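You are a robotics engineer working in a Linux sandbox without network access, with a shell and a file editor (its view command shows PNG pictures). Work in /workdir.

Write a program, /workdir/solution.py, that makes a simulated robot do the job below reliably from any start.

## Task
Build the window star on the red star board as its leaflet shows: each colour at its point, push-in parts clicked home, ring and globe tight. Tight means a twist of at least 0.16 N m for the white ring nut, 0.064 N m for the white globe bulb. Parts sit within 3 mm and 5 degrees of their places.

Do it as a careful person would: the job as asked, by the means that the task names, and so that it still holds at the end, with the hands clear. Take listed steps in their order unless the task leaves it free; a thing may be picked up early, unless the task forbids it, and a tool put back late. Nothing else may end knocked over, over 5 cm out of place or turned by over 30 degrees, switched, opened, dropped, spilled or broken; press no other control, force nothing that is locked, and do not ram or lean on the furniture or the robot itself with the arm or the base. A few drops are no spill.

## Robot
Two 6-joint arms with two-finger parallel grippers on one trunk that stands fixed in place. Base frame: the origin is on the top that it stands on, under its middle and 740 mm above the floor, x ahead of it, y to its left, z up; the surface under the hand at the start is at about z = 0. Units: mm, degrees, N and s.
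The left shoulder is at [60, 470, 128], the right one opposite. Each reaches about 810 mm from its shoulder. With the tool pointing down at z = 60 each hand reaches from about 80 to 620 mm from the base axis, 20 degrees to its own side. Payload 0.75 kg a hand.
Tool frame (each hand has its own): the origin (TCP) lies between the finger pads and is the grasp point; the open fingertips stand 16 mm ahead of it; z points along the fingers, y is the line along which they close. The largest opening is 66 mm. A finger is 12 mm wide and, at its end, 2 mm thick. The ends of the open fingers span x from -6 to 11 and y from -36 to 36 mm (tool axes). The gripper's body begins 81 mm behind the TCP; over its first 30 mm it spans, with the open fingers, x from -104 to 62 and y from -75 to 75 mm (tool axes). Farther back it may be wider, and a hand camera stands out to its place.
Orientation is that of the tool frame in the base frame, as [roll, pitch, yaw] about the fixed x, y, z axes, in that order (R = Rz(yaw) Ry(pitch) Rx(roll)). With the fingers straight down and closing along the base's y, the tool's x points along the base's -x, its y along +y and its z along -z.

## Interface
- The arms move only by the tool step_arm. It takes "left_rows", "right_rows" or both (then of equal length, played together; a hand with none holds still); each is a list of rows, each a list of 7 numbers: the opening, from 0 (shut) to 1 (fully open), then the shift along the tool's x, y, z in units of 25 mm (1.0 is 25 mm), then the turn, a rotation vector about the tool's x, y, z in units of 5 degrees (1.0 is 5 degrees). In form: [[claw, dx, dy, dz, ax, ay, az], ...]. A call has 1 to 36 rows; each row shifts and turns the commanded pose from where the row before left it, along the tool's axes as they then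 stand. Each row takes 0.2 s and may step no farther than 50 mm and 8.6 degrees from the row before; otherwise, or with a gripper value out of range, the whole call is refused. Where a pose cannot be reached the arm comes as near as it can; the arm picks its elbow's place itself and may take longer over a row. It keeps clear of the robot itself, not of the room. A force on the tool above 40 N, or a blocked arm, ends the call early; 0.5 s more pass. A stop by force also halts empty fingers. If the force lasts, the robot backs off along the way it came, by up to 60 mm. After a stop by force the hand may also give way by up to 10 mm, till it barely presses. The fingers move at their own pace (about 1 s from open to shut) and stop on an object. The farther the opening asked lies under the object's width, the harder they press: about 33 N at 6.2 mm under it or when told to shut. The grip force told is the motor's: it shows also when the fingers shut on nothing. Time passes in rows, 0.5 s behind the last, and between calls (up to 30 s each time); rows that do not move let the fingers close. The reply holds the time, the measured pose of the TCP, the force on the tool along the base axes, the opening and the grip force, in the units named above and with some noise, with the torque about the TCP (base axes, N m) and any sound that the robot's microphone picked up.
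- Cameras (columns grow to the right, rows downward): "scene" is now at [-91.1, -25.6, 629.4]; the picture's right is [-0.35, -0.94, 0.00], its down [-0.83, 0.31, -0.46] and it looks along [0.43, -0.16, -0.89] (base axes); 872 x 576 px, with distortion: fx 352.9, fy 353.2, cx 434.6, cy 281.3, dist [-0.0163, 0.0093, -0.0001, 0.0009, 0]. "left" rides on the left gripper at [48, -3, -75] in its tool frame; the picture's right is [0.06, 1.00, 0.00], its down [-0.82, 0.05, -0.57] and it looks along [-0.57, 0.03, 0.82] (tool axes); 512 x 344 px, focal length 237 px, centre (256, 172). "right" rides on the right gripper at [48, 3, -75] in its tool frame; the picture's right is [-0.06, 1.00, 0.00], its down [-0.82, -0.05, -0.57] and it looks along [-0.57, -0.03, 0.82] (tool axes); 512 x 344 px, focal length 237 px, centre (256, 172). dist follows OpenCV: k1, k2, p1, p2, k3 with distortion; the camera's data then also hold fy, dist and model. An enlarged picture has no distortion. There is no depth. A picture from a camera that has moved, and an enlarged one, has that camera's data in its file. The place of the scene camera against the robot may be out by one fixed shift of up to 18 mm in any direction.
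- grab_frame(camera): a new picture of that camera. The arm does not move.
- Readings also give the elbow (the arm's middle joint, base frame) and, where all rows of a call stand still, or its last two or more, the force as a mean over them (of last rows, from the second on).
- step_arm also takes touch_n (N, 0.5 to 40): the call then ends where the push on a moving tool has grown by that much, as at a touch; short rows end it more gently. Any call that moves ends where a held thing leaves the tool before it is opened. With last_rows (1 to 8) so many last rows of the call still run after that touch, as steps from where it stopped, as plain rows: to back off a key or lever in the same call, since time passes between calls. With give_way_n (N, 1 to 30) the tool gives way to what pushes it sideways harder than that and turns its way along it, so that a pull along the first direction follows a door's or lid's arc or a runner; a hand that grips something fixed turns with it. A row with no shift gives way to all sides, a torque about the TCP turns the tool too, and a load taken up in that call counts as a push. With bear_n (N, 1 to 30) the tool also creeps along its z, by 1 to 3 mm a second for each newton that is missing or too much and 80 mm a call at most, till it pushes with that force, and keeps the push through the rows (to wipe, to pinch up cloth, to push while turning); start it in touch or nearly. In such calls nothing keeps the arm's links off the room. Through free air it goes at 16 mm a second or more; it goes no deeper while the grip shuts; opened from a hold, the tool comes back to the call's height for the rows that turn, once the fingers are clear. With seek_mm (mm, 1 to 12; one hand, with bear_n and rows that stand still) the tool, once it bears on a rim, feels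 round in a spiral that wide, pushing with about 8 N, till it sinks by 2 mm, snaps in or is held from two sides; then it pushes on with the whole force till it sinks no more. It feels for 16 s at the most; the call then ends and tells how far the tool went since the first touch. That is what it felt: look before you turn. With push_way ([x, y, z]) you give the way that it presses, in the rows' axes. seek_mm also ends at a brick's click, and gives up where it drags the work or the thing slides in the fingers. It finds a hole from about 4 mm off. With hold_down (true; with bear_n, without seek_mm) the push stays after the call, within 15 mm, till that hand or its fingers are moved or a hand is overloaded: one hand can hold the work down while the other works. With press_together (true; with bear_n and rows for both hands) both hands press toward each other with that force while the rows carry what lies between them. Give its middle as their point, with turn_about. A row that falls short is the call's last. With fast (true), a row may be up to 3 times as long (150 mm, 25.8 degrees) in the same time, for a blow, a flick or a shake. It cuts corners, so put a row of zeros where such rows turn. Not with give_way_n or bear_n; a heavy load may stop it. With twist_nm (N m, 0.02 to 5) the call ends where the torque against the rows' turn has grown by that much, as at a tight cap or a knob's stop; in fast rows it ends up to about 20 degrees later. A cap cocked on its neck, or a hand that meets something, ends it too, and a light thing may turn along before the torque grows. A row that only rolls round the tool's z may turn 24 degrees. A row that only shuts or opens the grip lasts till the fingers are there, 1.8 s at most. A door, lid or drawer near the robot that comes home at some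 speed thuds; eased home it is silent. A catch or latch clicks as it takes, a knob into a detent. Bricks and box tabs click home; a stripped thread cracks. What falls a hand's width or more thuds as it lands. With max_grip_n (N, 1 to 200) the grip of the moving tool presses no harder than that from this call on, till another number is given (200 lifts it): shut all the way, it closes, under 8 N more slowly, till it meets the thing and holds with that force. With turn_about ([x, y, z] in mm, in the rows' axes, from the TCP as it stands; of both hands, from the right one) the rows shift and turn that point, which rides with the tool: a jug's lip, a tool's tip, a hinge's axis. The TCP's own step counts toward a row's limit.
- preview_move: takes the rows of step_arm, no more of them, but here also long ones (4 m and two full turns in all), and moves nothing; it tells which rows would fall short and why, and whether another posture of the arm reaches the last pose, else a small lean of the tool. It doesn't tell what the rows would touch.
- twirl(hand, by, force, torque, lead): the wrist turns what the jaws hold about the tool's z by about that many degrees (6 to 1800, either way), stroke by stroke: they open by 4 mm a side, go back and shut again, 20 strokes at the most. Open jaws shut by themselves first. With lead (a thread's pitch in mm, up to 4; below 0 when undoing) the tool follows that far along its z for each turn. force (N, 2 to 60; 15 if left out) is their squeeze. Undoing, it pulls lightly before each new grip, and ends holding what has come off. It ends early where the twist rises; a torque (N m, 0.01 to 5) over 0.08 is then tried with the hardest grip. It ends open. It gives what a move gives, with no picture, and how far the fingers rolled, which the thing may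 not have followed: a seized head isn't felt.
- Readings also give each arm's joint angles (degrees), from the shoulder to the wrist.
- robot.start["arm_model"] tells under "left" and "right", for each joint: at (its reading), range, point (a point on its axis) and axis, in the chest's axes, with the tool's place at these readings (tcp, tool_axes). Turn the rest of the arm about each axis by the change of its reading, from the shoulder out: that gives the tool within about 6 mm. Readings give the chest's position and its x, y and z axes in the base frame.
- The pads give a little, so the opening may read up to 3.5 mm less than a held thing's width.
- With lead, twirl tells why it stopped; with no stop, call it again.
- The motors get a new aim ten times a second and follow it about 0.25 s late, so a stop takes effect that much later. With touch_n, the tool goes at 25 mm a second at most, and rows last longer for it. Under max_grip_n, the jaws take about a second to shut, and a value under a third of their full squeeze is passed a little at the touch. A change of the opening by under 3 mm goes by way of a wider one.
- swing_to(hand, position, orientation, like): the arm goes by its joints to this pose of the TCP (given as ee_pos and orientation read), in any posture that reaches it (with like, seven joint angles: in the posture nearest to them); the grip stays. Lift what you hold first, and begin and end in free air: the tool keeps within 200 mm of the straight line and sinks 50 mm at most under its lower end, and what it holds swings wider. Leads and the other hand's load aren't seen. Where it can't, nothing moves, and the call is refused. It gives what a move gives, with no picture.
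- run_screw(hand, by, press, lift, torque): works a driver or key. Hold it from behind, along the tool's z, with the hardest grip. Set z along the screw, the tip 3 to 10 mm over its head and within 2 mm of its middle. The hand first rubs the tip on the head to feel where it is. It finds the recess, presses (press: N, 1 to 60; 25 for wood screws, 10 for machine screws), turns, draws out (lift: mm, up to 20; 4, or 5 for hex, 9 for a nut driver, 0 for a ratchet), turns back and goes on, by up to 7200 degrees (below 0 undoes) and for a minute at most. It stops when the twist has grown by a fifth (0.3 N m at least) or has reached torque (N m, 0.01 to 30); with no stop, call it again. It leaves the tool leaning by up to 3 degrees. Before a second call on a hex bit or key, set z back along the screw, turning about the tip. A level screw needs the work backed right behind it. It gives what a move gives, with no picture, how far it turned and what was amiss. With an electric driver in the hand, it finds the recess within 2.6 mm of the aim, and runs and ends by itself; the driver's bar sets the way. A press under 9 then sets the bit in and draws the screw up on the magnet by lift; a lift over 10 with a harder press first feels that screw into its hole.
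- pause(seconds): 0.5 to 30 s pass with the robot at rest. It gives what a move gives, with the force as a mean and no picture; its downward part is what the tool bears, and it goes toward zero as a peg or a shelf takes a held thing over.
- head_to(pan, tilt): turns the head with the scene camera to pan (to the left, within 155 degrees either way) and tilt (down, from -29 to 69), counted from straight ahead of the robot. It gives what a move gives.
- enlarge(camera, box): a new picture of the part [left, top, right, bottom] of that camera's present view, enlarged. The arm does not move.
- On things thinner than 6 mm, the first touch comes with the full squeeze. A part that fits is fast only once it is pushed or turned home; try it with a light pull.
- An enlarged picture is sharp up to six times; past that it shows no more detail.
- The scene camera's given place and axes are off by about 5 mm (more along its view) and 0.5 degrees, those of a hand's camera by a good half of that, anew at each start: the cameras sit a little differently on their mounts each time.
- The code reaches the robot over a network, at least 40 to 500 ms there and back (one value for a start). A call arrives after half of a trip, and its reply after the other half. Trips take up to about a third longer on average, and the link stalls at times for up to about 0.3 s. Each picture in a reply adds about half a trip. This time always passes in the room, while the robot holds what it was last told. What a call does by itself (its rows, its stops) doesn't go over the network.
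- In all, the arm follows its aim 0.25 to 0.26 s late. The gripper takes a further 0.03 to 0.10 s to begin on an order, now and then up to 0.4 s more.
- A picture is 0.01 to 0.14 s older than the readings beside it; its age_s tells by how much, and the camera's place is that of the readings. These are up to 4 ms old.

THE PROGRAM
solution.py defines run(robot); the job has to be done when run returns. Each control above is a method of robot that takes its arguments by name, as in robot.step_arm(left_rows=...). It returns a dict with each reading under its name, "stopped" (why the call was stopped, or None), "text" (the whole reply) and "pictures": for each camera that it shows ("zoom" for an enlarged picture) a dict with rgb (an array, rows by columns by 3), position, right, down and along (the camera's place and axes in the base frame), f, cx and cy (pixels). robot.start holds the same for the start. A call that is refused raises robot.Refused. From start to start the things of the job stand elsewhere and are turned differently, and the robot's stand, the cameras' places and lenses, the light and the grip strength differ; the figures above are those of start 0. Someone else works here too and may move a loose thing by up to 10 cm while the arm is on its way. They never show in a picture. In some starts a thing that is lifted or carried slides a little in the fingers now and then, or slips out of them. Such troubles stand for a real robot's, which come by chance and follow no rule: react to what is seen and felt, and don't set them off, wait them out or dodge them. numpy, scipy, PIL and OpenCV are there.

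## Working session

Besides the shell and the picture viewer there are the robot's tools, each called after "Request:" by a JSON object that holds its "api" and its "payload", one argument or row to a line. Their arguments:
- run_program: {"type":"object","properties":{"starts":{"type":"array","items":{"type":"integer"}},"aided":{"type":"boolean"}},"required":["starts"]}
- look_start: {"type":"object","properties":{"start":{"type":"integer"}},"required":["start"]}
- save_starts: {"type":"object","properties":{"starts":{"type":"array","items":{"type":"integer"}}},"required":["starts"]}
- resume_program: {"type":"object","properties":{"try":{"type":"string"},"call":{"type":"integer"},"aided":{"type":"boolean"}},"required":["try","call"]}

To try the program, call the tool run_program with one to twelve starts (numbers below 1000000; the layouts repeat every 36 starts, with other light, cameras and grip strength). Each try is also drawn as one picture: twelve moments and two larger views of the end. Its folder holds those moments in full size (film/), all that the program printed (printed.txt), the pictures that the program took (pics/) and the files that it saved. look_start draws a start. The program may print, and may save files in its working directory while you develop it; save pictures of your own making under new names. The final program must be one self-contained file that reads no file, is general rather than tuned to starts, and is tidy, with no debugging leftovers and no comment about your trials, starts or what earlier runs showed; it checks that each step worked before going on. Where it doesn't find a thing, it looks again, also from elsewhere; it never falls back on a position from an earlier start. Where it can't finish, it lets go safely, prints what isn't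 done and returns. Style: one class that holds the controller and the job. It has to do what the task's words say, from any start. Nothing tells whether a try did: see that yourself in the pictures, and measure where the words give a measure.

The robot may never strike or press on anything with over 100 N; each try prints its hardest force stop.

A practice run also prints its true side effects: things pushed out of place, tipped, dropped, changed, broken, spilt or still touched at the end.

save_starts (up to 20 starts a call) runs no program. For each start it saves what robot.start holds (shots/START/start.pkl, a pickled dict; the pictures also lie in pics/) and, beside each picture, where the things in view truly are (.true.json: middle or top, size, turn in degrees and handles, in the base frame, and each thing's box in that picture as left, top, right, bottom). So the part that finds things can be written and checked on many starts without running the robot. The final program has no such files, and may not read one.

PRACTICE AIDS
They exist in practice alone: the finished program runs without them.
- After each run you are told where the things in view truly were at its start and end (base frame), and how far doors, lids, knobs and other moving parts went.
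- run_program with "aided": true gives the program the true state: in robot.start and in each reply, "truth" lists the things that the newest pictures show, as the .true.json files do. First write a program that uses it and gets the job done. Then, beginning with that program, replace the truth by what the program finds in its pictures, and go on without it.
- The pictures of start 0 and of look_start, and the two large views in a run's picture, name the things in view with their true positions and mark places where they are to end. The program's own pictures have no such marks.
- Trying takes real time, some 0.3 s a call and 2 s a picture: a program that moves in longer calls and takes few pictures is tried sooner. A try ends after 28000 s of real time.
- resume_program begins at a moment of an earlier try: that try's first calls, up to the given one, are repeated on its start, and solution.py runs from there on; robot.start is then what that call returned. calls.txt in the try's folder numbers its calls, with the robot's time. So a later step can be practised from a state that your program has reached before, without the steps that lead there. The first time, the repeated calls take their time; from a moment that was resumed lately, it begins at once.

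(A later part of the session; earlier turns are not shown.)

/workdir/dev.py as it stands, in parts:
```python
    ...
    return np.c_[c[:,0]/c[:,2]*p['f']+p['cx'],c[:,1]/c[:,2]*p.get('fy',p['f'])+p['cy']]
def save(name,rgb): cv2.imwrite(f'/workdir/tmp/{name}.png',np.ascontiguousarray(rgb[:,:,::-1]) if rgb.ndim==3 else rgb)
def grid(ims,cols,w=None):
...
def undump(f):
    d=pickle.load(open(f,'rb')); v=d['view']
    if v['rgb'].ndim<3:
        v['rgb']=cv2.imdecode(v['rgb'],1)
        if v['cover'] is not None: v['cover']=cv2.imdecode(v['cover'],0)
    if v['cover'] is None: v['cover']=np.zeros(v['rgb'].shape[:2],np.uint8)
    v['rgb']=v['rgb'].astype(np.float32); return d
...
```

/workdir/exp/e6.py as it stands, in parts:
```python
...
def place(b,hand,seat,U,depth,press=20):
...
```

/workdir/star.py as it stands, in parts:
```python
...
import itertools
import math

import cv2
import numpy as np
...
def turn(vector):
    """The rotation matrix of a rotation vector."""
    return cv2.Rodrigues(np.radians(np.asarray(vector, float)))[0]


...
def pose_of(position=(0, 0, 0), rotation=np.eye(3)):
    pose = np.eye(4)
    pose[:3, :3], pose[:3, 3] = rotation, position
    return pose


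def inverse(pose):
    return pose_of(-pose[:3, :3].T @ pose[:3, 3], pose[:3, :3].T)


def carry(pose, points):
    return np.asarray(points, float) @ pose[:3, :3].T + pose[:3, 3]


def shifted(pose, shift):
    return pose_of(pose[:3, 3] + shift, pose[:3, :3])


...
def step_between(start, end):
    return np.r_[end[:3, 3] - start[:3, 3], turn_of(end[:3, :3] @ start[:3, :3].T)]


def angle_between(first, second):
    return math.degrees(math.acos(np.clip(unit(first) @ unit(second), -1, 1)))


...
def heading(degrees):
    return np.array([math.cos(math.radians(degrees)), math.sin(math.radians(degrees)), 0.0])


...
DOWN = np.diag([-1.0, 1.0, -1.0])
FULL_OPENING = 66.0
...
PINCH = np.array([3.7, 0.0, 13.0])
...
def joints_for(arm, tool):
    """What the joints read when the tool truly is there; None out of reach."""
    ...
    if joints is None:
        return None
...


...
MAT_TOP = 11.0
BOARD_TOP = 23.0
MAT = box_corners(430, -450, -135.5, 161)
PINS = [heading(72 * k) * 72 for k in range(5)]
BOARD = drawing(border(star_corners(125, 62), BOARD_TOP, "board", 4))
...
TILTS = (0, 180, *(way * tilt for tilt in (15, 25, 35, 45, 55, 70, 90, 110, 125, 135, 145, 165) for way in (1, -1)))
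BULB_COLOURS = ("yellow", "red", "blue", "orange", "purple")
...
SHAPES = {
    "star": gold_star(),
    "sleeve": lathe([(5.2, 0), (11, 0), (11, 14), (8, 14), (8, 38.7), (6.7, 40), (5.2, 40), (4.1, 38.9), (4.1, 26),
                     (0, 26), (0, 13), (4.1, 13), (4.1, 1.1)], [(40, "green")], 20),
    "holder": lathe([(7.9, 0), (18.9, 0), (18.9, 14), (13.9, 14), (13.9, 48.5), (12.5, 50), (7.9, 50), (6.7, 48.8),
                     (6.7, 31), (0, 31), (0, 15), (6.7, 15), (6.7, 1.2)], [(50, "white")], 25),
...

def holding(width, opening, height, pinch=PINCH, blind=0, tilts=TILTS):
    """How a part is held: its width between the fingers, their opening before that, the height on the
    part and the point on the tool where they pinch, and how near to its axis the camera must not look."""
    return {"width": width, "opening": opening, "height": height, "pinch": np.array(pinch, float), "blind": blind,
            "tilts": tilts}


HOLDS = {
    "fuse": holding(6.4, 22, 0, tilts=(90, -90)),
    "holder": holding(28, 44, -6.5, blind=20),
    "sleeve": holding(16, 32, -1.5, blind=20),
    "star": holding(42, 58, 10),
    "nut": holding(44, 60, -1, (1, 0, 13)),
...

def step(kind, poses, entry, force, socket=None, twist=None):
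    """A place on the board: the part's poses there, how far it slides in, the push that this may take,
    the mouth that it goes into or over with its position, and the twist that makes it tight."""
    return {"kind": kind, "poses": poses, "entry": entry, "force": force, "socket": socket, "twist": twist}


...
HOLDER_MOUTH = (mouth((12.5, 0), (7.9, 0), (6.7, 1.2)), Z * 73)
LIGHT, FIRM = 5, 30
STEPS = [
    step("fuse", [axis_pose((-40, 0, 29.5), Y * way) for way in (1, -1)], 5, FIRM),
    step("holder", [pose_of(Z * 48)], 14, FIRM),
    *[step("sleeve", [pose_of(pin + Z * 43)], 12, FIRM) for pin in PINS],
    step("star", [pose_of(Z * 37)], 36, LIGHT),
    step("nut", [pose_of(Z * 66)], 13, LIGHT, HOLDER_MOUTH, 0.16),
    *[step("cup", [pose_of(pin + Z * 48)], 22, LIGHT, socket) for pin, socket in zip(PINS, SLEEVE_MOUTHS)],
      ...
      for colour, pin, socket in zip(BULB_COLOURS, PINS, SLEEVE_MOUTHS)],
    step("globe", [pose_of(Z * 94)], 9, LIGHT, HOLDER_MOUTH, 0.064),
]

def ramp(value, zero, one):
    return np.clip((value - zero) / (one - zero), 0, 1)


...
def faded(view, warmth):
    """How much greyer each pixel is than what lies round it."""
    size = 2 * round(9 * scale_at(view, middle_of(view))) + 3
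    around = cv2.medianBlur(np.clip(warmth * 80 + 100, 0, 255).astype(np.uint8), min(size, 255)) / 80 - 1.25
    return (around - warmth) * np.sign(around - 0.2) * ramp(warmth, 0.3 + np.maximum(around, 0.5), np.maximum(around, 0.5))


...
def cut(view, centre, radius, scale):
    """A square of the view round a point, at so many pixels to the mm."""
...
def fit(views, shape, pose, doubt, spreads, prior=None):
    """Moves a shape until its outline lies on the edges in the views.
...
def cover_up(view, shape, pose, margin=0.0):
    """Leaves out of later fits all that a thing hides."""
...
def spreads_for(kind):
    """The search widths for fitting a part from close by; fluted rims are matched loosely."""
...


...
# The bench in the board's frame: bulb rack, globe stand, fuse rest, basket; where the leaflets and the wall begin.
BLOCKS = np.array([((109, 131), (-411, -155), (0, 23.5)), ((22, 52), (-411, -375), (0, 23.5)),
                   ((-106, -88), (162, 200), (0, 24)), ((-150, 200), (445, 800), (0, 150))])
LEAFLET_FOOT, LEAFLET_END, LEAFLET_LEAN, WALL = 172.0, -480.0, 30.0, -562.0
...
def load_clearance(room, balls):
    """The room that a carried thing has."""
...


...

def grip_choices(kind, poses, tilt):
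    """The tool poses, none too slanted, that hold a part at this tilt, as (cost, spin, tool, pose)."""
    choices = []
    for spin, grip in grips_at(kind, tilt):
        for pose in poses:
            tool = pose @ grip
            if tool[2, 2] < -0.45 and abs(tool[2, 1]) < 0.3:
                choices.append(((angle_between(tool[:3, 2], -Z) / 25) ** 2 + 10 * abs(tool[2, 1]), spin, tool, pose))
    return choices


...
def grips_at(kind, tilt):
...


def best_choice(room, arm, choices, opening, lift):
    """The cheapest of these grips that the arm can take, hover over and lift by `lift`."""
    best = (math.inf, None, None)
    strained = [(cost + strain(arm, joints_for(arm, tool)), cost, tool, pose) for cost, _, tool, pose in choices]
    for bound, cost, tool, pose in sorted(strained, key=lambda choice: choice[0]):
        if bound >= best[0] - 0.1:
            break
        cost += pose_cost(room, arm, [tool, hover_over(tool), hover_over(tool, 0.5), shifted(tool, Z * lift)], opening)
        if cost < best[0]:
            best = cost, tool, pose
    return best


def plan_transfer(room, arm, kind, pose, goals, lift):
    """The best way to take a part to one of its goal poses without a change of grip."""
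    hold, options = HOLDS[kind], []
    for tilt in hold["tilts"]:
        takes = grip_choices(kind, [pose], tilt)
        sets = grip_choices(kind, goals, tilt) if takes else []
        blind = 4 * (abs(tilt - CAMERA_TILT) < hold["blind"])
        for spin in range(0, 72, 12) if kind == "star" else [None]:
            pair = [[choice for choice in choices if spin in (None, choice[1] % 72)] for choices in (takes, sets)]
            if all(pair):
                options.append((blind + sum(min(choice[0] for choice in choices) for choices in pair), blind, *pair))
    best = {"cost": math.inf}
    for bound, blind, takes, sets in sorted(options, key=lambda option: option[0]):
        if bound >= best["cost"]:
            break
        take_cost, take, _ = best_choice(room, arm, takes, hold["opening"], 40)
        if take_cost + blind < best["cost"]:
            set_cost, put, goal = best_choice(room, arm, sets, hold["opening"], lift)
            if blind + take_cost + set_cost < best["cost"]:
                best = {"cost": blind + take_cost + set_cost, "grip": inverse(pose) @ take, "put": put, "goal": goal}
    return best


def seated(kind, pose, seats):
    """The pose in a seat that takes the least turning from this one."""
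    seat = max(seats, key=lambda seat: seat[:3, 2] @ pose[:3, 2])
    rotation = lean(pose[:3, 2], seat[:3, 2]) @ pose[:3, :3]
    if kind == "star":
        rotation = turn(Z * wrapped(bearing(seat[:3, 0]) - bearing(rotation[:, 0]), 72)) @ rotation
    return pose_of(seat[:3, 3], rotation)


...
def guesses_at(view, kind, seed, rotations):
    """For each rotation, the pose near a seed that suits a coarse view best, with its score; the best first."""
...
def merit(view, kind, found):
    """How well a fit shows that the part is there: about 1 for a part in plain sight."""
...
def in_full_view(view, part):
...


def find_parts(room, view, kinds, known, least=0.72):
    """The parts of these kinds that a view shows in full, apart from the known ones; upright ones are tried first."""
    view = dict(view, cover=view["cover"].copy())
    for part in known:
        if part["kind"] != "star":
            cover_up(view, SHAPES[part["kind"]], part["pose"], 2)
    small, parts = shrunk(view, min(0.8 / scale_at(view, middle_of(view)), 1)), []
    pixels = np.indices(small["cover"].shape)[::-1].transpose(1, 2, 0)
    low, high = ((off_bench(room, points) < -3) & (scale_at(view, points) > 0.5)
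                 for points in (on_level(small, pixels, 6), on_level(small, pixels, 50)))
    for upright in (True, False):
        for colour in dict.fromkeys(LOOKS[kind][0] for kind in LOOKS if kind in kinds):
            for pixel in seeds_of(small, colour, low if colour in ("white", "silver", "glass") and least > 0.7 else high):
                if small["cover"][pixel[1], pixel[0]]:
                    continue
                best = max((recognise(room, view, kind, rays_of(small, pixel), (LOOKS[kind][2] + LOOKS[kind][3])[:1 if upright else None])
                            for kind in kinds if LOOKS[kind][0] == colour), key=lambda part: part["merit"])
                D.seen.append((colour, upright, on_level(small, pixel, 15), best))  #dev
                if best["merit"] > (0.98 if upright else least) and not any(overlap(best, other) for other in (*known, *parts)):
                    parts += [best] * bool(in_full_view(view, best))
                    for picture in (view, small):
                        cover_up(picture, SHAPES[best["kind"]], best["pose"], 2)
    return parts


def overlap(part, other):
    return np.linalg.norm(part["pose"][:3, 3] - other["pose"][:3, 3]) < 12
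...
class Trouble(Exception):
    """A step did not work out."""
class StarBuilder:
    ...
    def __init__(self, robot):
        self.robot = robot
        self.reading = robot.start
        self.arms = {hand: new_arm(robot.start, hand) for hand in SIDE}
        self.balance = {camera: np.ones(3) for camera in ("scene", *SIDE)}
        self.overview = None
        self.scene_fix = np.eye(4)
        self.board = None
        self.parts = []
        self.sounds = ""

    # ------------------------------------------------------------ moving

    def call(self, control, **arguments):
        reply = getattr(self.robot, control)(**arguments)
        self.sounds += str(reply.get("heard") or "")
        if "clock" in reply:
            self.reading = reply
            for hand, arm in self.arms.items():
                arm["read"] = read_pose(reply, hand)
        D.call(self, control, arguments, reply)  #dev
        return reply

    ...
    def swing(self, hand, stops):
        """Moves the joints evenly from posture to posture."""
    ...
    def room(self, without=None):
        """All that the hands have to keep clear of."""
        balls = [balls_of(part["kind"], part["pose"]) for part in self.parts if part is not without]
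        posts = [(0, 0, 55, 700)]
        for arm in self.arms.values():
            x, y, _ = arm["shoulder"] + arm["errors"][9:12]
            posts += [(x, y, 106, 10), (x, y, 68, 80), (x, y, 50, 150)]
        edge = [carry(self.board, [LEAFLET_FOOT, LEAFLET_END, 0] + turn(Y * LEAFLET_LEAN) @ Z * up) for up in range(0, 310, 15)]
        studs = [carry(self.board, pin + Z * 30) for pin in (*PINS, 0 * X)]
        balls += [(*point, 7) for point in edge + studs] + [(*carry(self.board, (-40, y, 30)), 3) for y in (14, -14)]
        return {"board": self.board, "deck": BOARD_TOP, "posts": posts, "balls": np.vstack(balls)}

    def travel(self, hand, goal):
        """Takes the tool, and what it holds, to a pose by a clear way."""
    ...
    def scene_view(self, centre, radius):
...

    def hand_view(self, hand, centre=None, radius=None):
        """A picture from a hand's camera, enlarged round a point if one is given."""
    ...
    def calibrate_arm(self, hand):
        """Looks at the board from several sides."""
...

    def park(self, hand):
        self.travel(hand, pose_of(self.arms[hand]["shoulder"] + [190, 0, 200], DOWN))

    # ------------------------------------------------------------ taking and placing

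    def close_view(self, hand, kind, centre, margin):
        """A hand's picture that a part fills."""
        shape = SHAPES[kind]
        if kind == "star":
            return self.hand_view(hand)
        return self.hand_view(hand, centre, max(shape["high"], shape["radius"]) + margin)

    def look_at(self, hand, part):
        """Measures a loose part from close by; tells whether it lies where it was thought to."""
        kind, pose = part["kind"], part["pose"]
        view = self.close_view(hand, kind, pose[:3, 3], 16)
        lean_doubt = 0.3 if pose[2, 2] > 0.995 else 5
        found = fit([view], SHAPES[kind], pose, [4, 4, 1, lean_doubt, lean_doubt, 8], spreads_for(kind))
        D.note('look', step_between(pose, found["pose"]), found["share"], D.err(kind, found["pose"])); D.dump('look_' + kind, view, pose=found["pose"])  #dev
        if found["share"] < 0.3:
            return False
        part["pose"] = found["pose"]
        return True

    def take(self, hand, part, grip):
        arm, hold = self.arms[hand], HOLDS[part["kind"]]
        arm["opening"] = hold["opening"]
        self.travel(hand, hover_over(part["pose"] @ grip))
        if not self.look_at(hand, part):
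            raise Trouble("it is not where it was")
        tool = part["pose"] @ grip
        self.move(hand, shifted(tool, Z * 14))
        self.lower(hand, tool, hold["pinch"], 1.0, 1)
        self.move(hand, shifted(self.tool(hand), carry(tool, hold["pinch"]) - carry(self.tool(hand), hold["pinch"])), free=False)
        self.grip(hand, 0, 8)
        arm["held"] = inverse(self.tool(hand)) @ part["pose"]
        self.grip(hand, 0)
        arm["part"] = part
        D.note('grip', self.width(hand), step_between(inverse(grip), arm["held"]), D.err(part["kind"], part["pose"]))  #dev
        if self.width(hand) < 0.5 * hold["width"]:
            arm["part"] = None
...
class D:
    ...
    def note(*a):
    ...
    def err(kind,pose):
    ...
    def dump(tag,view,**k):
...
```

```bash
cd /workdir; python - <<'E'
p='/workdir/src/c_kit.py'; s=open(p).read()
s=s.replace('''    return (around - warmth) * np.sign(around - 0.2) * ramp(warmth, 0.3 + np.maximum(around, 0.5), np.maximum(around, 0.5))
''','''    return np.maximum(around, 0.75) - warmth
''').replace("How much greyer each pixel is than what lies round it.","How much greyer each pixel is than the wood round it.")
s=s.replace('''def holding(width, opening, height, pinch=PINCH, blind=0, tilts=TILTS):''','''def holding(width, opening, height, pinch=PINCH, blind=0, tilts=TILTS):''')
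s=s.replace('''    "fuse": holding(6.4, 22, 0, tilts=(90, -90)),''','''    "fuse": holding(6.4, 22, 0, tilts=(90, -90, 70, -70, 110, -110)),''')
s=s.replace('''def step(kind, poses, entry, force, socket=None, twist=None):
    """A place on the board: the part's poses there, how far it slides in, the push that this may take,
    the mouth that it goes into or over with its position, and the twist that makes it tight."""
    return {"kind": kind, "poses": poses, "entry": entry, "force": force, "socket": socket, "twist": twist}
''','''def step(kind, poses, entry, force, socket=None, twist=None, thread=0):
    """A place on the board: the part's poses there, how far it slides in, the push that this may take,
    the mouth that it goes into or over with its position, the twist that makes it tight and the length
    of its thread."""
    return {"kind": kind, "poses": poses, "entry": entry, "force": force, "socket": socket, "twist": twist, "thread": thread}
''')
s=s.replace("LIGHT, FIRM = 5, 30\n","LIGHT, FIRM = 5, 30\nPITCH = 2.0\n")
s=s.replace('[pose_of(Z * 66)], 13, LIGHT, HOLDER_MOUTH, 0.16)','[pose_of(Z * 65)], 14, LIGHT, HOLDER_MOUTH, 0.16, 6)').replace("HOLDER_MOUTH, 0.064)","HOLDER_MOUTH, 0.064, 5)")
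s=s.replace('''

def ramp(value''','''NAMES = {"fuse": "glass fuse", "holder": "white lamp holder", "sleeve": "green lamp sleeve", "star": "gold star",
         "nut": "white ring nut", "cup": "silver reflector cup", "globe": "white globe bulb",
         **{colour: f"{colour} bulb" for colour in BULB_COLOURS}}
# Where the head camera looks for parts, and where a part may be put down for a new grip.
TILES = [*((x, y, 20) for y in (-410, -150, 110, 330) for x in (65, -165)), (240, -480, 20), (-350, -170, 20), (-350, 250, 20)]
SPOTS = [*((-195, y, 0) for y in (60, 0, 120, -60, -120, -180)), *((x, y, MAT_TOP) for y in (-210, -290, 290) for x in (30, -50))]


def ramp(value''')
open(p,'w').write(s)

p='/workdir/src/fb_find.py'; s=open(p).read()
s=s.replace(' and least > 0.7 else high',' else high').replace('known, least=0.72):','known):').replace('0.98 if upright else least','0.98 if upright else 0.55')
s=s.replace('''                    parts += [best] * bool(in_full_view(view, best))
                    for picture in (view, small):
                        cover_up(picture, SHAPES[best["kind"]], best["pose"], 2)
''','''                    parts += [best] * bool(in_full_view(view, best))
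                    for picture in (view, small) * bool(best["merit"] > 0.75):
                        cover_up(picture, SHAPES[best["kind"]], best["pose"], 2)
''').replace("for other in (*known, *parts)):","for other in known):")
s=s.replace('''    return parts


def overlap''','''    return distinct(parts)


def distinct(parts):
    """The best of each group of finds that claim one place, the best first."""
    parts = sorted(parts, key=lambda part: -part["merit"])
    return [part for rank, part in enumerate(parts) if not any(overlap(part, other) for other in parts[:rank])]


def overlap''')
open(p,'w').write(s)

p='/workdir/src/f_plan.py'; s=open(p).read()
s=s.replace('''((22, 52), (-411, -375), (0, 23.5)),
                   ((-106, -88), (162, 200), (0, 24)), ''','''((22, 52), (-411, -375), (0, 23.5)),
                   ((-104, -90), (164, 171), (0, 21)), ((-104, -90), (191, 198), (0, 21)), ''')
s=s.replace('''def grip_choices(kind, poses, tilt):
    """The tool poses, none too slanted, that hold a part at this tilt, as (cost, spin, tool, pose)."""
    choices = []
    for spin, grip in grips_at(kind, tilt):''','''def grip_choices(grips, poses):
    """The tool poses, none too slanted, that hold a part in these poses, as (cost, spin, tool, pose)."""
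    choices = []
    for spin, grip in grips:''')
s=s.replace("grip_choices(kind, [pose], tilt)","grip_choices(grips_at(kind, tilt), [pose])").replace("grip_choices(kind, goals, tilt)","grip_choices(grips_at(kind, tilt), goals)")
s=s.replace('''shifted(tool, Z * lift)], opening)
''','''shifted(tool, Z * lift)], opening)
        cost += 3 * sum(np.abs(step_between(tool, failed)).max() < 14 for failed in room["failed"])
''')
s=s.replace('''def seated(kind''','''def plan_put(room, arm, goals, lift):
    """The best way to set the held part on one of its goal poses, as (cost, tool, pose)."""
    kind = arm["part"]["kind"]
    grips = [(spin, pose_of(0 * X, turn(Z * spin)) @ inverse(arm["held"])) for spin in range(0, 360, 72 if kind == "star" else 12)]
    return best_choice(room, arm, grip_choices(grips, goals), HOLDS[kind]["opening"], lift)


def plan_look(room, arm, point, distance):
    """A pose of the tool whose camera looks steeply down on a point; None if there is none."""
    choices = []
    for yaw, tilt in itertools.product(range(0, 360, 30), (-30, -15, 0, 20)):
        rotation = turn(Z * yaw) @ turn(Y * -tilt) @ DOWN
        camera = pose_of(0 * X, rotation) @ arm["mount"]
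        tool = pose_of(point - distance * camera[:3, 2] - camera[:3, 3], rotation)
        line = point - np.arange(35, distance, 10)[:, None] * camera[:3, 2]
        hidden = load_clearance(room, np.c_[line, np.full(len(line), 10)]) < 0
        choices.append(((angle_between(camera[:3, 2], -Z) / 35) ** 2 + 4 * hidden, yaw, tool, None))
    return best_choice(room, arm, choices, FULL_OPENING, 0)[1]


def stopovers(room, kind):
    """Where and how a part can be put down for a new grip, as (pose when let go, pose at rest)."""
    def crowding(spot):
        gap = np.linalg.norm(room["balls"][:, :2] - spot[:2], axis=1).min() - SHAPES[kind]["radius"]
        return -min(gap, 55)

    tilts = {"star": (0,), "nut": (0,), "cup": (0, 68), "fuse": (90,), "holder": (0, 98), "sleeve": (0, 96), "globe": (70,)}
    pairs = []
    for spot in sorted(carry(room["board"], SPOTS), key=crowding)[:1 if kind == "star" else 2]:
        for tilt in tilts.get(kind, (86,)):
            for yaw in range(0, 360, 45) if tilt else [0]:
                rotation = turn(Z * yaw) @ turn(Y * tilt)
                pose = pose_of(spot - Z * (SHAPES[kind]["hull"] @ rotation[2]).min(), rotation)
                pairs.append((pose, pose_of(spot + Z * 7) if kind == "cup" else pose))
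    return pairs


def seated(kind''')
open(p,'w').write(s)

p='/workdir/src/g_control.py'; s=open(p).read()
s=s.replace('''        self.sounds = ""

''','''        self.failed = []
        self.sounds = ""

''',1)
s=s.replace('''        reply = getattr(self.robot, control)(**arguments)
''','''        try:
            reply = getattr(self.robot, control)(**arguments)
        except self.robot.Refused as refusal:
            raise Trouble(str(refusal)) from refusal
''')
s=s.replace('''        return {"board": self.board, "deck": BOARD_TOP, "posts": posts, "balls": np.vstack(balls)}''','''        covered = any(part["kind"] == "star" and part["placed"] for part in self.parts)
        return {"board": self.board, "deck": STAR_TOP if covered else BOARD_TOP, "posts": posts, "balls": np.vstack(balls),
                "failed": self.failed}''')
a=s.index('    def park(self, hand):')
s=s[:a]+'''    def park(self, hand):
        """Takes an arm out of the head camera's sight and out of the other arm's way."""
        arm = self.arms[hand]
        goal = pose_of(arm["shoulder"] + [190, 0, 200], DOWN)
        if self.board is None:
            self.swing(hand, [joints_for(arm, goal)])
        elif np.abs(step_between(self.tool(hand), goal)).max() > 25:
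            self.travel(hand, goal)

    def use(self, hand):
        self.park("left" if hand == "right" else "right")
        if not self.arms[hand]["sightings"]:
            self.calibrate_arm(hand)

    def loose(self, kind):
        return [part for part in self.parts if part["kind"] == kind and not part["placed"]]

    def doubts(self, part):
        """How often a grip has failed at this part's place."""
        return sum(np.linalg.norm(carry(tool, PINCH) - part["pose"][:3, 3]) < 18 for tool in self.failed)

    def survey(self):
        """Looks the bench over with the head camera until all loose parts are accounted for."""
        for hand in self.arms:
            self.park(hand)
        self.parts = [part for part in self.parts if part["placed"]]
        wanted = Counter(place["kind"] for place in STEPS) - Counter(part["kind"] for part in self.parts)
        room, found, shift = self.room(), [], 25 * heading(140 * len(self.failed)) * bool(self.failed)
        for tile, radius in [((10, 290, 20), 240), *((tile, 140) for tile in TILES), ((0, 0, 20), 300)]:
            sure = [part for part in found if part["merit"] > 0.88]
            kinds = [kind for kind in wanted - Counter(part["kind"] for part in sure) if (kind == "star") == (radius > 200)]
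            if kinds:
                view = self.scene_view(carry(self.board, tile) + shift, radius)
                D.dump('tile', view)  #dev
                seen = find_parts(room, view, kinds, self.parts + sure)
                for part in seen:
                    part["merit"] -= 0.1 * max(self.doubts(part) - 1, 0)
                found = distinct(found + seen)
        for part in found:
            wanted[part["kind"]] -= 1
            if wanted[part["kind"]] >= 0 or part["merit"] > 0.88:
                self.parts.append(part)
        D.parts(self)  #dev

    def look_round(self, kind, point, distance, radius):
        """Looks for a part round a point with the nearer hand's camera; returns it, or None."""
        hand = "right" if point[1] < 60 else "left"
        tool = plan_look(self.room(), self.arms[hand], point, distance)
        if tool is None:
            return None
        self.use(hand)
        self.arms[hand]["opening"] = FULL_OPENING
        self.travel(hand, tool)
        view = self.hand_view(hand, point, radius)
        seen = find_parts(self.room(), view, [kind], [part for part in self.parts if part["placed"] or part["kind"] != kind])
        D.note('round', kind, point, [(round(p["merit"], 2), p["pose"][:3, 3], D.err(kind, p["pose"])) for p in seen]); D.dump('round_' + kind, view, pose=seen[0]["pose"] if seen else pose_of(point))  #dev
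        return max(seen, key=lambda part: part["merit"] - np.linalg.norm(part["pose"][:3, 3] - point) / 200, default=None)

    def search(self, kind, last_seen):
        """Looks for a part with the head camera, then with the hands' cameras."""
        self.survey()
        if any(part["merit"] > 0.65 and self.doubts(part) < 3 for part in self.loose(kind)):
            return
        points = [carry(self.board, (x, y, 20)) for x in (100, -50, -200) for y in range(-480, 400, 165)]
        for point in [last_seen, *sorted(points, key=lambda point: np.linalg.norm(point - last_seen))]:
            part = self.look_round(kind, point * [1, 1, 0] + Z * 25, 270, 125)
            if part and part["merit"] > 0.7:
                self.parts = [other for other in self.parts if other["placed"] or not overlap(part, other)] + [part]
                if self.doubts(part) < 3 or part["merit"] > 0.88:
                    return

'''
open(p,'w').write(s)
p='/workdir/src/c_kit.py'; s=open(p).read()
s=s.replace("BOARD_TOP = 23.0\n","BOARD_TOP = 23.0\nSTAR_TOP = 40.0\n"); open(p,'w').write(s)
p='/workdir/src/a_head.py'; s=open(p).read()
s=s.replace("import math\n","import math\nfrom collections import Counter\n"); open(p,'w').write(s)
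E
./mk.sh; cat > /tmp/f.py <<'E'
import sys,time; sys.path[:0]=['/workdir']
from dev import *
import star as S
for f in sorted(glob.glob('runs/01[0-9]*/v*look_*.pkl')+glob.glob('runs/01[0-9]*/v*after_*.pkl')):
    d=undump(f); v=d['view']; k=f[:-4].split('_')[-1]; pose=d['pose']; out=[]
    for sh in ([0,0,0],[7,-6,0]):
        p=S.shifted(pose,sh); reach={'star':190}.get(k,44); t=time.time()
        sc,g=S.guesses_at(S.cut(v,p[:3,3],reach,70/reach),k,p[:3,3],[p[:3,:3]])[0]
        fo=S.fit([v],S.SHAPES[k],g,[4,4,1,.3,.3,8],S.spreads_for(k))
        out.append(f"{sc:.2f} {g[:2,3]-pose[:2,3]} {fo['pose'][:3,3]-pose[:3,3]} sh {fo['share']:.2f} m {S.merit(v,k,fo):.2f}")
    print(f[5:8],f.split('_',2)[-1][:-4],' | '.join(out),round(time.time()-t,2))
E
python /tmp/f.py
```

```text
010 look_fuse 0.89 [ 0. -0.] [-0.02  0.13 -0.2 ] sh 0.45 m 0.97 | 0.78 [ 0.29 -1.46] [-0.02  0.13 -0.2 ] sh 0.45 m 0.97 0.02
010 after_fuse 0.82 [0.16 3.78] [-0.27  5.    0.43] sh 0.38 m 0.63 | 0.82 [-0.13  4.5 ] [-0.13  4.92  0.73] sh 0.32 m 0.61 0.02
010 look_holder 1.22 [-0.  0.] [ 1.06 -0.42 -0.96] sh 0.72 m 1.09 | 1.08 [ 0.92 -0.67] [ 1.06 -0.42 -0.96] sh 0.72 m 1.09 0.03
010 after_holder 0.74 [9.93 8.85] [8.57 8.4  4.71] sh 0.22 m 0.36 | 0.74 [10.36 10.6 ] [8.49 8.52 4.66] sh 0.21 m 0.34 0.03
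010 look_sleeve 0.00 [21.58 -0.88] [21.68 -0.59  0.01] sh 0.00 m 0.00 | 0.03 [27.91 -8.31] [ 29.21 -10.64   0.01] sh 0.03 m 0.00 0.02
010 after_sleeve 0.31 [ -7.54 -17.95] [ -7.57 -18.26  -0.12] sh 0.08 m 0.00 | 0.25 [ -4.58 -16.19] [ -6.4  -18.07  -0.76] sh 0.10 m 0.01 0.02
010 look_sleeve 1.28 [-0.  0.] [-0.17  0.01  0.53] sh 0.74 m 0.95 | 1.16 [-0.54  0.67] [-0.17  0.01  0.53] sh 0.74 m 0.95 0.02
010 after_sleeve 1.13 [0.74 1.19] [ 0.53  1.06 -0.39] sh 0.66 m 0.83 | 1.01 [-0.67  0.74] [ 0.53  1.05 -0.39] sh 0.66 m 0.83 0.02
010 look_sleeve 1.21 [-0. -0.] [-0.15 -0.13  0.76] sh 0.77 m 1.02 | 1.14 [-0.18  0.2 ] [-0.15 -0.13  0.76] sh 0.77 m 1.02 0.02
010 after_sleeve 1.16 [-0. -0.] [ 0.25  0.36 -0.14] sh 0.62 m 0.79 | 0.95 [ 0.25 -0.25] [ 0.25  0.36 -0.14] sh 0.62 m 0.79 0.02
014 look_holder 1.24 [-0.  0.] [-0.03  0.    0.07] sh 0.71 m 1.09 | 1.05 [-0.4   0.68] [-0.03  0.    0.07] sh 0.71 m 1.09 0.03
014 after_holder 1.13 [-0. -0.] [-0.09 -0.06  0.37] sh 0.36 m 0.53 | 1.07 [ 0.21 -0.29] [-0.09 -0.06  0.37] sh 0.36 m 0.53 0.03
014 look_sleeve 1.35 [-0. -0.] [-0.03 -0.02  0.06] sh 0.81 m 1.04 | 1.29 [-0.36  0.15] [-0.03 -0.02  0.06] sh 0.81 m 1.04 0.02
014 after_sleeve 1.20 [-0. -0.] [-0.   -0.    0.01] sh 0.75 m 0.96 | 1.13 [-0.53 -0.11] [-0.   -0.    0.01] sh 0.75 m 0.96 0.02
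014 look_sleeve 0.00 [  1.73 -16.07] [  2.33 -15.48   0.01] sh 0.00 m 0.00 | 0.00 [  2.49 -18.73] [  2.45 -18.26   0.  ] sh 0.00 m 0.00 0.02
014 after_sleeve 0.15 [-12.78  -8.75] [-12.5   -8.05  -0.52] sh 0.08 m 0.00 | 0.15 [-4.24 -0.39] [-1.76  0.89 -0.  ] sh 0.06 m 0.00 0.02
014 look_star 0.75 [0. 0.] [-0.01  0.   -0.01] sh 0.88 m 0.75 | 0.60 [ 0.78 -0.25] [-0.01  0.   -0.01] sh 0.88 m 0.75 0.02
014 after_star 0.49 [ 3.18 -4.47] [ 3.19 -3.25 -0.26] sh 0.15 m 0.14 | 0.50 [ 7. -6.] [ 7.6  -3.7  -0.49] sh 0.16 m 0.15 0.02
014 look_nut 1.30 [-0. -0.] [-0.08 -0.11  0.33] sh 0.61 m 0.90 | 1.15 [-0.27  0.2 ] [-0.08 -0.11  0.33] sh 0.61 m 0.90 0.02
014 after_nut 1.02 [2.18 7.68] [ 2.54  7.   -1.75] sh 0.50 m 0.74 | 0.90 [2.92 8.07] [ 2.54  7.   -1.76] sh 0.50 m 0.74 0.02
014 look_cup 0.62 [-0.  0.] [-0.23 -0.08  0.39] sh 0.57 m 0.99 | 0.48 [0.23 0.26] [-0.23 -0.08  0.38] sh 0.57 m 0.99 0.02
014 after_cup 0.51 [-0.  0.] [ 0.06 -0.06 -0.15] sh 0.58 m 0.99 | 0.42 [-0.34  0.54] [ 0.04 -0.07 -0.12] sh 0.58 m 0.99 0.02
014 look_cup 0.61 [ 0. -0.] [-0.05 -0.41  0.41] sh 0.61 m 1.06 | 0.64 [-0.2   0.09] [-0.05 -0.41  0.41] sh 0.61 m 1.06 0.02
014 after_cup 0.61 [-0. -0.] [-0.03  0.12 -0.21] sh 0.61 m 1.03 | 0.59 [-0.5  -0.55] [-0.03  0.11 -0.19] sh 0.61 m 1.03 0.02
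014 look_yellow 1.08 [-0. -0.] [ 0.24  0.13 -0.55] sh 0.59 m 0.94 | 1.03 [-0.53  0.01] [ 0.24  0.13 -0.54] sh 0.59 m 0.94 0.02
014 after_yellow 0.98 [-0. -0.] [ 0.16 -0.04 -0.34] sh 0.46 m 0.75 | 0.93 [-0.68  0.6 ] [ 0.18 -0.02 -0.37] sh 0.46 m 0.75 0.02
014 look_red 1.05 [-0. -0.] [-0.04 -0.1  -0.02] sh 0.50 m 0.78 | 0.89 [0.49 0.14] [-0.03 -0.09 -0.03] sh 0.50 m 0.78 0.02
014 after_red 0.98 [-0. -0.] [ 0.2   0.31 -0.69] sh 0.55 m 0.87 | 0.87 [-0.7   0.65] [ 0.2   0.32 -0.7 ] sh 0.55 m 0.87 0.02
014 look_globe 1.15 [-0. -0.] [-0.01 -0.02  0.06] sh 0.84 m 0.76 | 1.13 [-0.7  0.6] [-0.01 -0.02  0.06] sh 0.84 m 0.76 0.02
014 after_globe 1.26 [0. 0.] [0. 0. 0.] sh 0.77 m 0.70 | 1.27 [-0.07 -0.17] [0. 0. 0.] sh 0.77 m 0.70 0.02
014 look_holder 1.22 [0. 0.] [-0.04 -0.02  0.09] sh 0.71 m 1.08 | 1.12 [-0.52  0.12] [-0.04 -0.02  0.09] sh 0.71 m 1.08 0.03
014 after_holder 1.00 [2.38 3.42] [0.65 0.87 3.55] sh 0.26 m 0.39 | 0.89 [1.01 3.02] [0.64 0.86 3.58] sh 0.26 m 0.39 0.03
014 look_sleeve 1.32 [0. 0.] [-0.04 -0.02  0.08] sh 0.74 m 0.96 | 1.24 [-0.7   0.07] [-0.04 -0.02  0.08] sh 0.74 m 0.96 0.02
014 after_sleeve 1.20 [0. 0.] [-0.   -0.    0.01] sh 0.75 m 0.96 | 1.12 [0.47 0.54] [-0. -0.  0.] sh 0.75 m 0.96 0.03
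014 look_sleeve 1.31 [0. 0.] [-0.03 -0.04  0.09] sh 0.79 m 1.03 | 1.22 [ 0.16 -0.29] [-0.03 -0.04  0.09] sh 0.79 m 1.03 0.03
014 after_sleeve 1.16 [0. 0.] [ 0.01  0.01 -0.01] sh 0.75 m 0.97 | 1.04 [0.45 0.04] [ 0.01  0.01 -0.01] sh 0.75 m 0.97 0.02
014 look_star 0.76 [0. 0.] [-0.01 -0.04  0.06] sh 0.84 m 0.70 | 0.62 [2.13 1.04] [-0.   -0.04  0.06] sh 0.84 m 0.70 0.02
014 after_star 0.45 [4.48 3.05] [ 7.01 -0.5   0.39] sh 0.16 m 0.12 | 0.52 [ 3.87 -1.49] [ 7.11 -1.08 -0.13] sh 0.16 m 0.11 0.02
014 look_nut 1.22 [-0. -0.] [0.   0.02 0.06] sh 0.61 m 0.93 | 1.18 [-0.11  0.52] [0.   0.02 0.05] sh 0.61 m 0.93 0.02
014 after_nut 1.12 [0. 0.] [ 0.03 -0.09 -0.31] sh 0.61 m 0.88 | 0.94 [ 0.93 -0.44] [ 0.03 -0.09 -0.31] sh 0.61 m 0.88 0.02
014 look_cup 0.61 [0. 0.] [-0.02  0.06 -0.11] sh 0.57 m 1.00 | 0.62 [-0.33 -0.45] [-0.03  0.05 -0.09] sh 0.57 m 1.00 0.02
014 after_cup 0.49 [8.19 0.87] [6.6  1.42 1.3 ] sh 0.34 m 0.58 | 0.43 [ 9.97 -2.41] [10.86 -2.08  0.08] sh 0.34 m 0.59 0.02
014 look_cup 0.61 [0. 0.] [-0.27 -0.3   0.59] sh 0.58 m 1.00 | 0.62 [ 0.07 -0.36] [-0.27 -0.31  0.58] sh 0.59 m 1.00 0.02
014 after_cup 0.54 [ 0. -0.] [-0.01 -0.25  0.29] sh 0.56 m 0.95 | 0.52 [-0.5  -0.66] [-0.02 -0.26  0.32] sh 0.56 m 0.95 0.02
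014 look_yellow 1.09 [-0.  0.] [-0.33 -0.32  0.45] sh 0.49 m 0.75 | 1.02 [-0.63  0.09] [-0.34 -0.33  0.46] sh 0.49 m 0.76 0.02
014 after_yellow 0.33 [-1.13 -0.98] [-0.62 -0.72  0.11] sh 0.11 m 0.00 | 0.36 [  2.73 -12.1 ] [ 3.58 -9.99  0.16] sh 0.16 m 0.09 0.02
014 look_red 1.21 [-0.  0.] [-0.58  0.03  0.32] sh 0.51 m 0.75 | 1.08 [-1.18 -0.33] [-0.6   0.03  0.36] sh 0.51 m 0.75 0.02
014 after_red 1.00 [ 0. -0.] [-0.29 -0.12  0.19] sh 0.44 m 0.72 | 0.95 [-0.63  0.7 ] [-0.3  -0.13  0.19] sh 0.44 m 0.71 0.02
014 look_globe 1.29 [ 0. -0.] [-0.01 -0.02  0.07] sh 0.96 m 0.87 | 1.24 [-0.65  0.63] [-0.01 -0.02  0.07] sh 0.96 m 0.87 0.02
014 after_globe 1.28 [-0.  0.] [ 0.01 -0.   -0.02] sh 0.78 m 0.71 | 1.17 [-0.05  0.96] [ 0.01  0.   -0.02] sh 0.78 m 0.71 0.02
015 look_fuse 0.87 [2.51 0.2 ] [ 2.04  0.7  -1.26] sh 0.43 m 0.96 | 0.80 [ 2.78 -1.26] [ 2.04  0.7  -1.25] sh 0.43 m 0.96 0.02
015 look_holder 1.21 [-0.  0.] [-0.05  0.    0.24] sh 0.62 m 0.95 | 1.11 [-0.2   0.64] [-0.05  0.    0.24] sh 0.62 m 0.95 0.03
015 look_sleeve 1.21 [-0. -0.] [-0.02 -0.01  0.08] sh 0.76 m 0.99 | 1.05 [-0.3  -0.69] [-0.02 -0.01  0.08] sh 0.76 m 0.99 0.02
015 look_star 0.72 [0. 0.] [-0.01  0.04 -0.05] sh 0.82 m 0.75 | 0.56 [0.72 0.33] [-0.01  0.04 -0.05] sh 0.82 m 0.75 0.02
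015 look_blue 1.06 [-0.  0.] [ 0.46  0.01 -0.74] sh 0.50 m 0.73 | 1.01 [-0.02  0.51] [ 0.46  0.01 -0.73] sh 0.50 m 0.73 0.02
015 look_nut 1.26 [-0.  0.] [-0.02 -0.01  0.08] sh 0.62 m 0.92 | 1.10 [-0.81  0.41] [-0.02 -0.01  0.08] sh 0.62 m 0.92 0.02
019 look_globe 1.06 [0. 0.] [0.12 0.04 0.04] sh 0.65 m 0.89 | 0.89 [-0.34 -0.43] [0.12 0.04 0.04] sh 0.65 m 0.89 0.02
```

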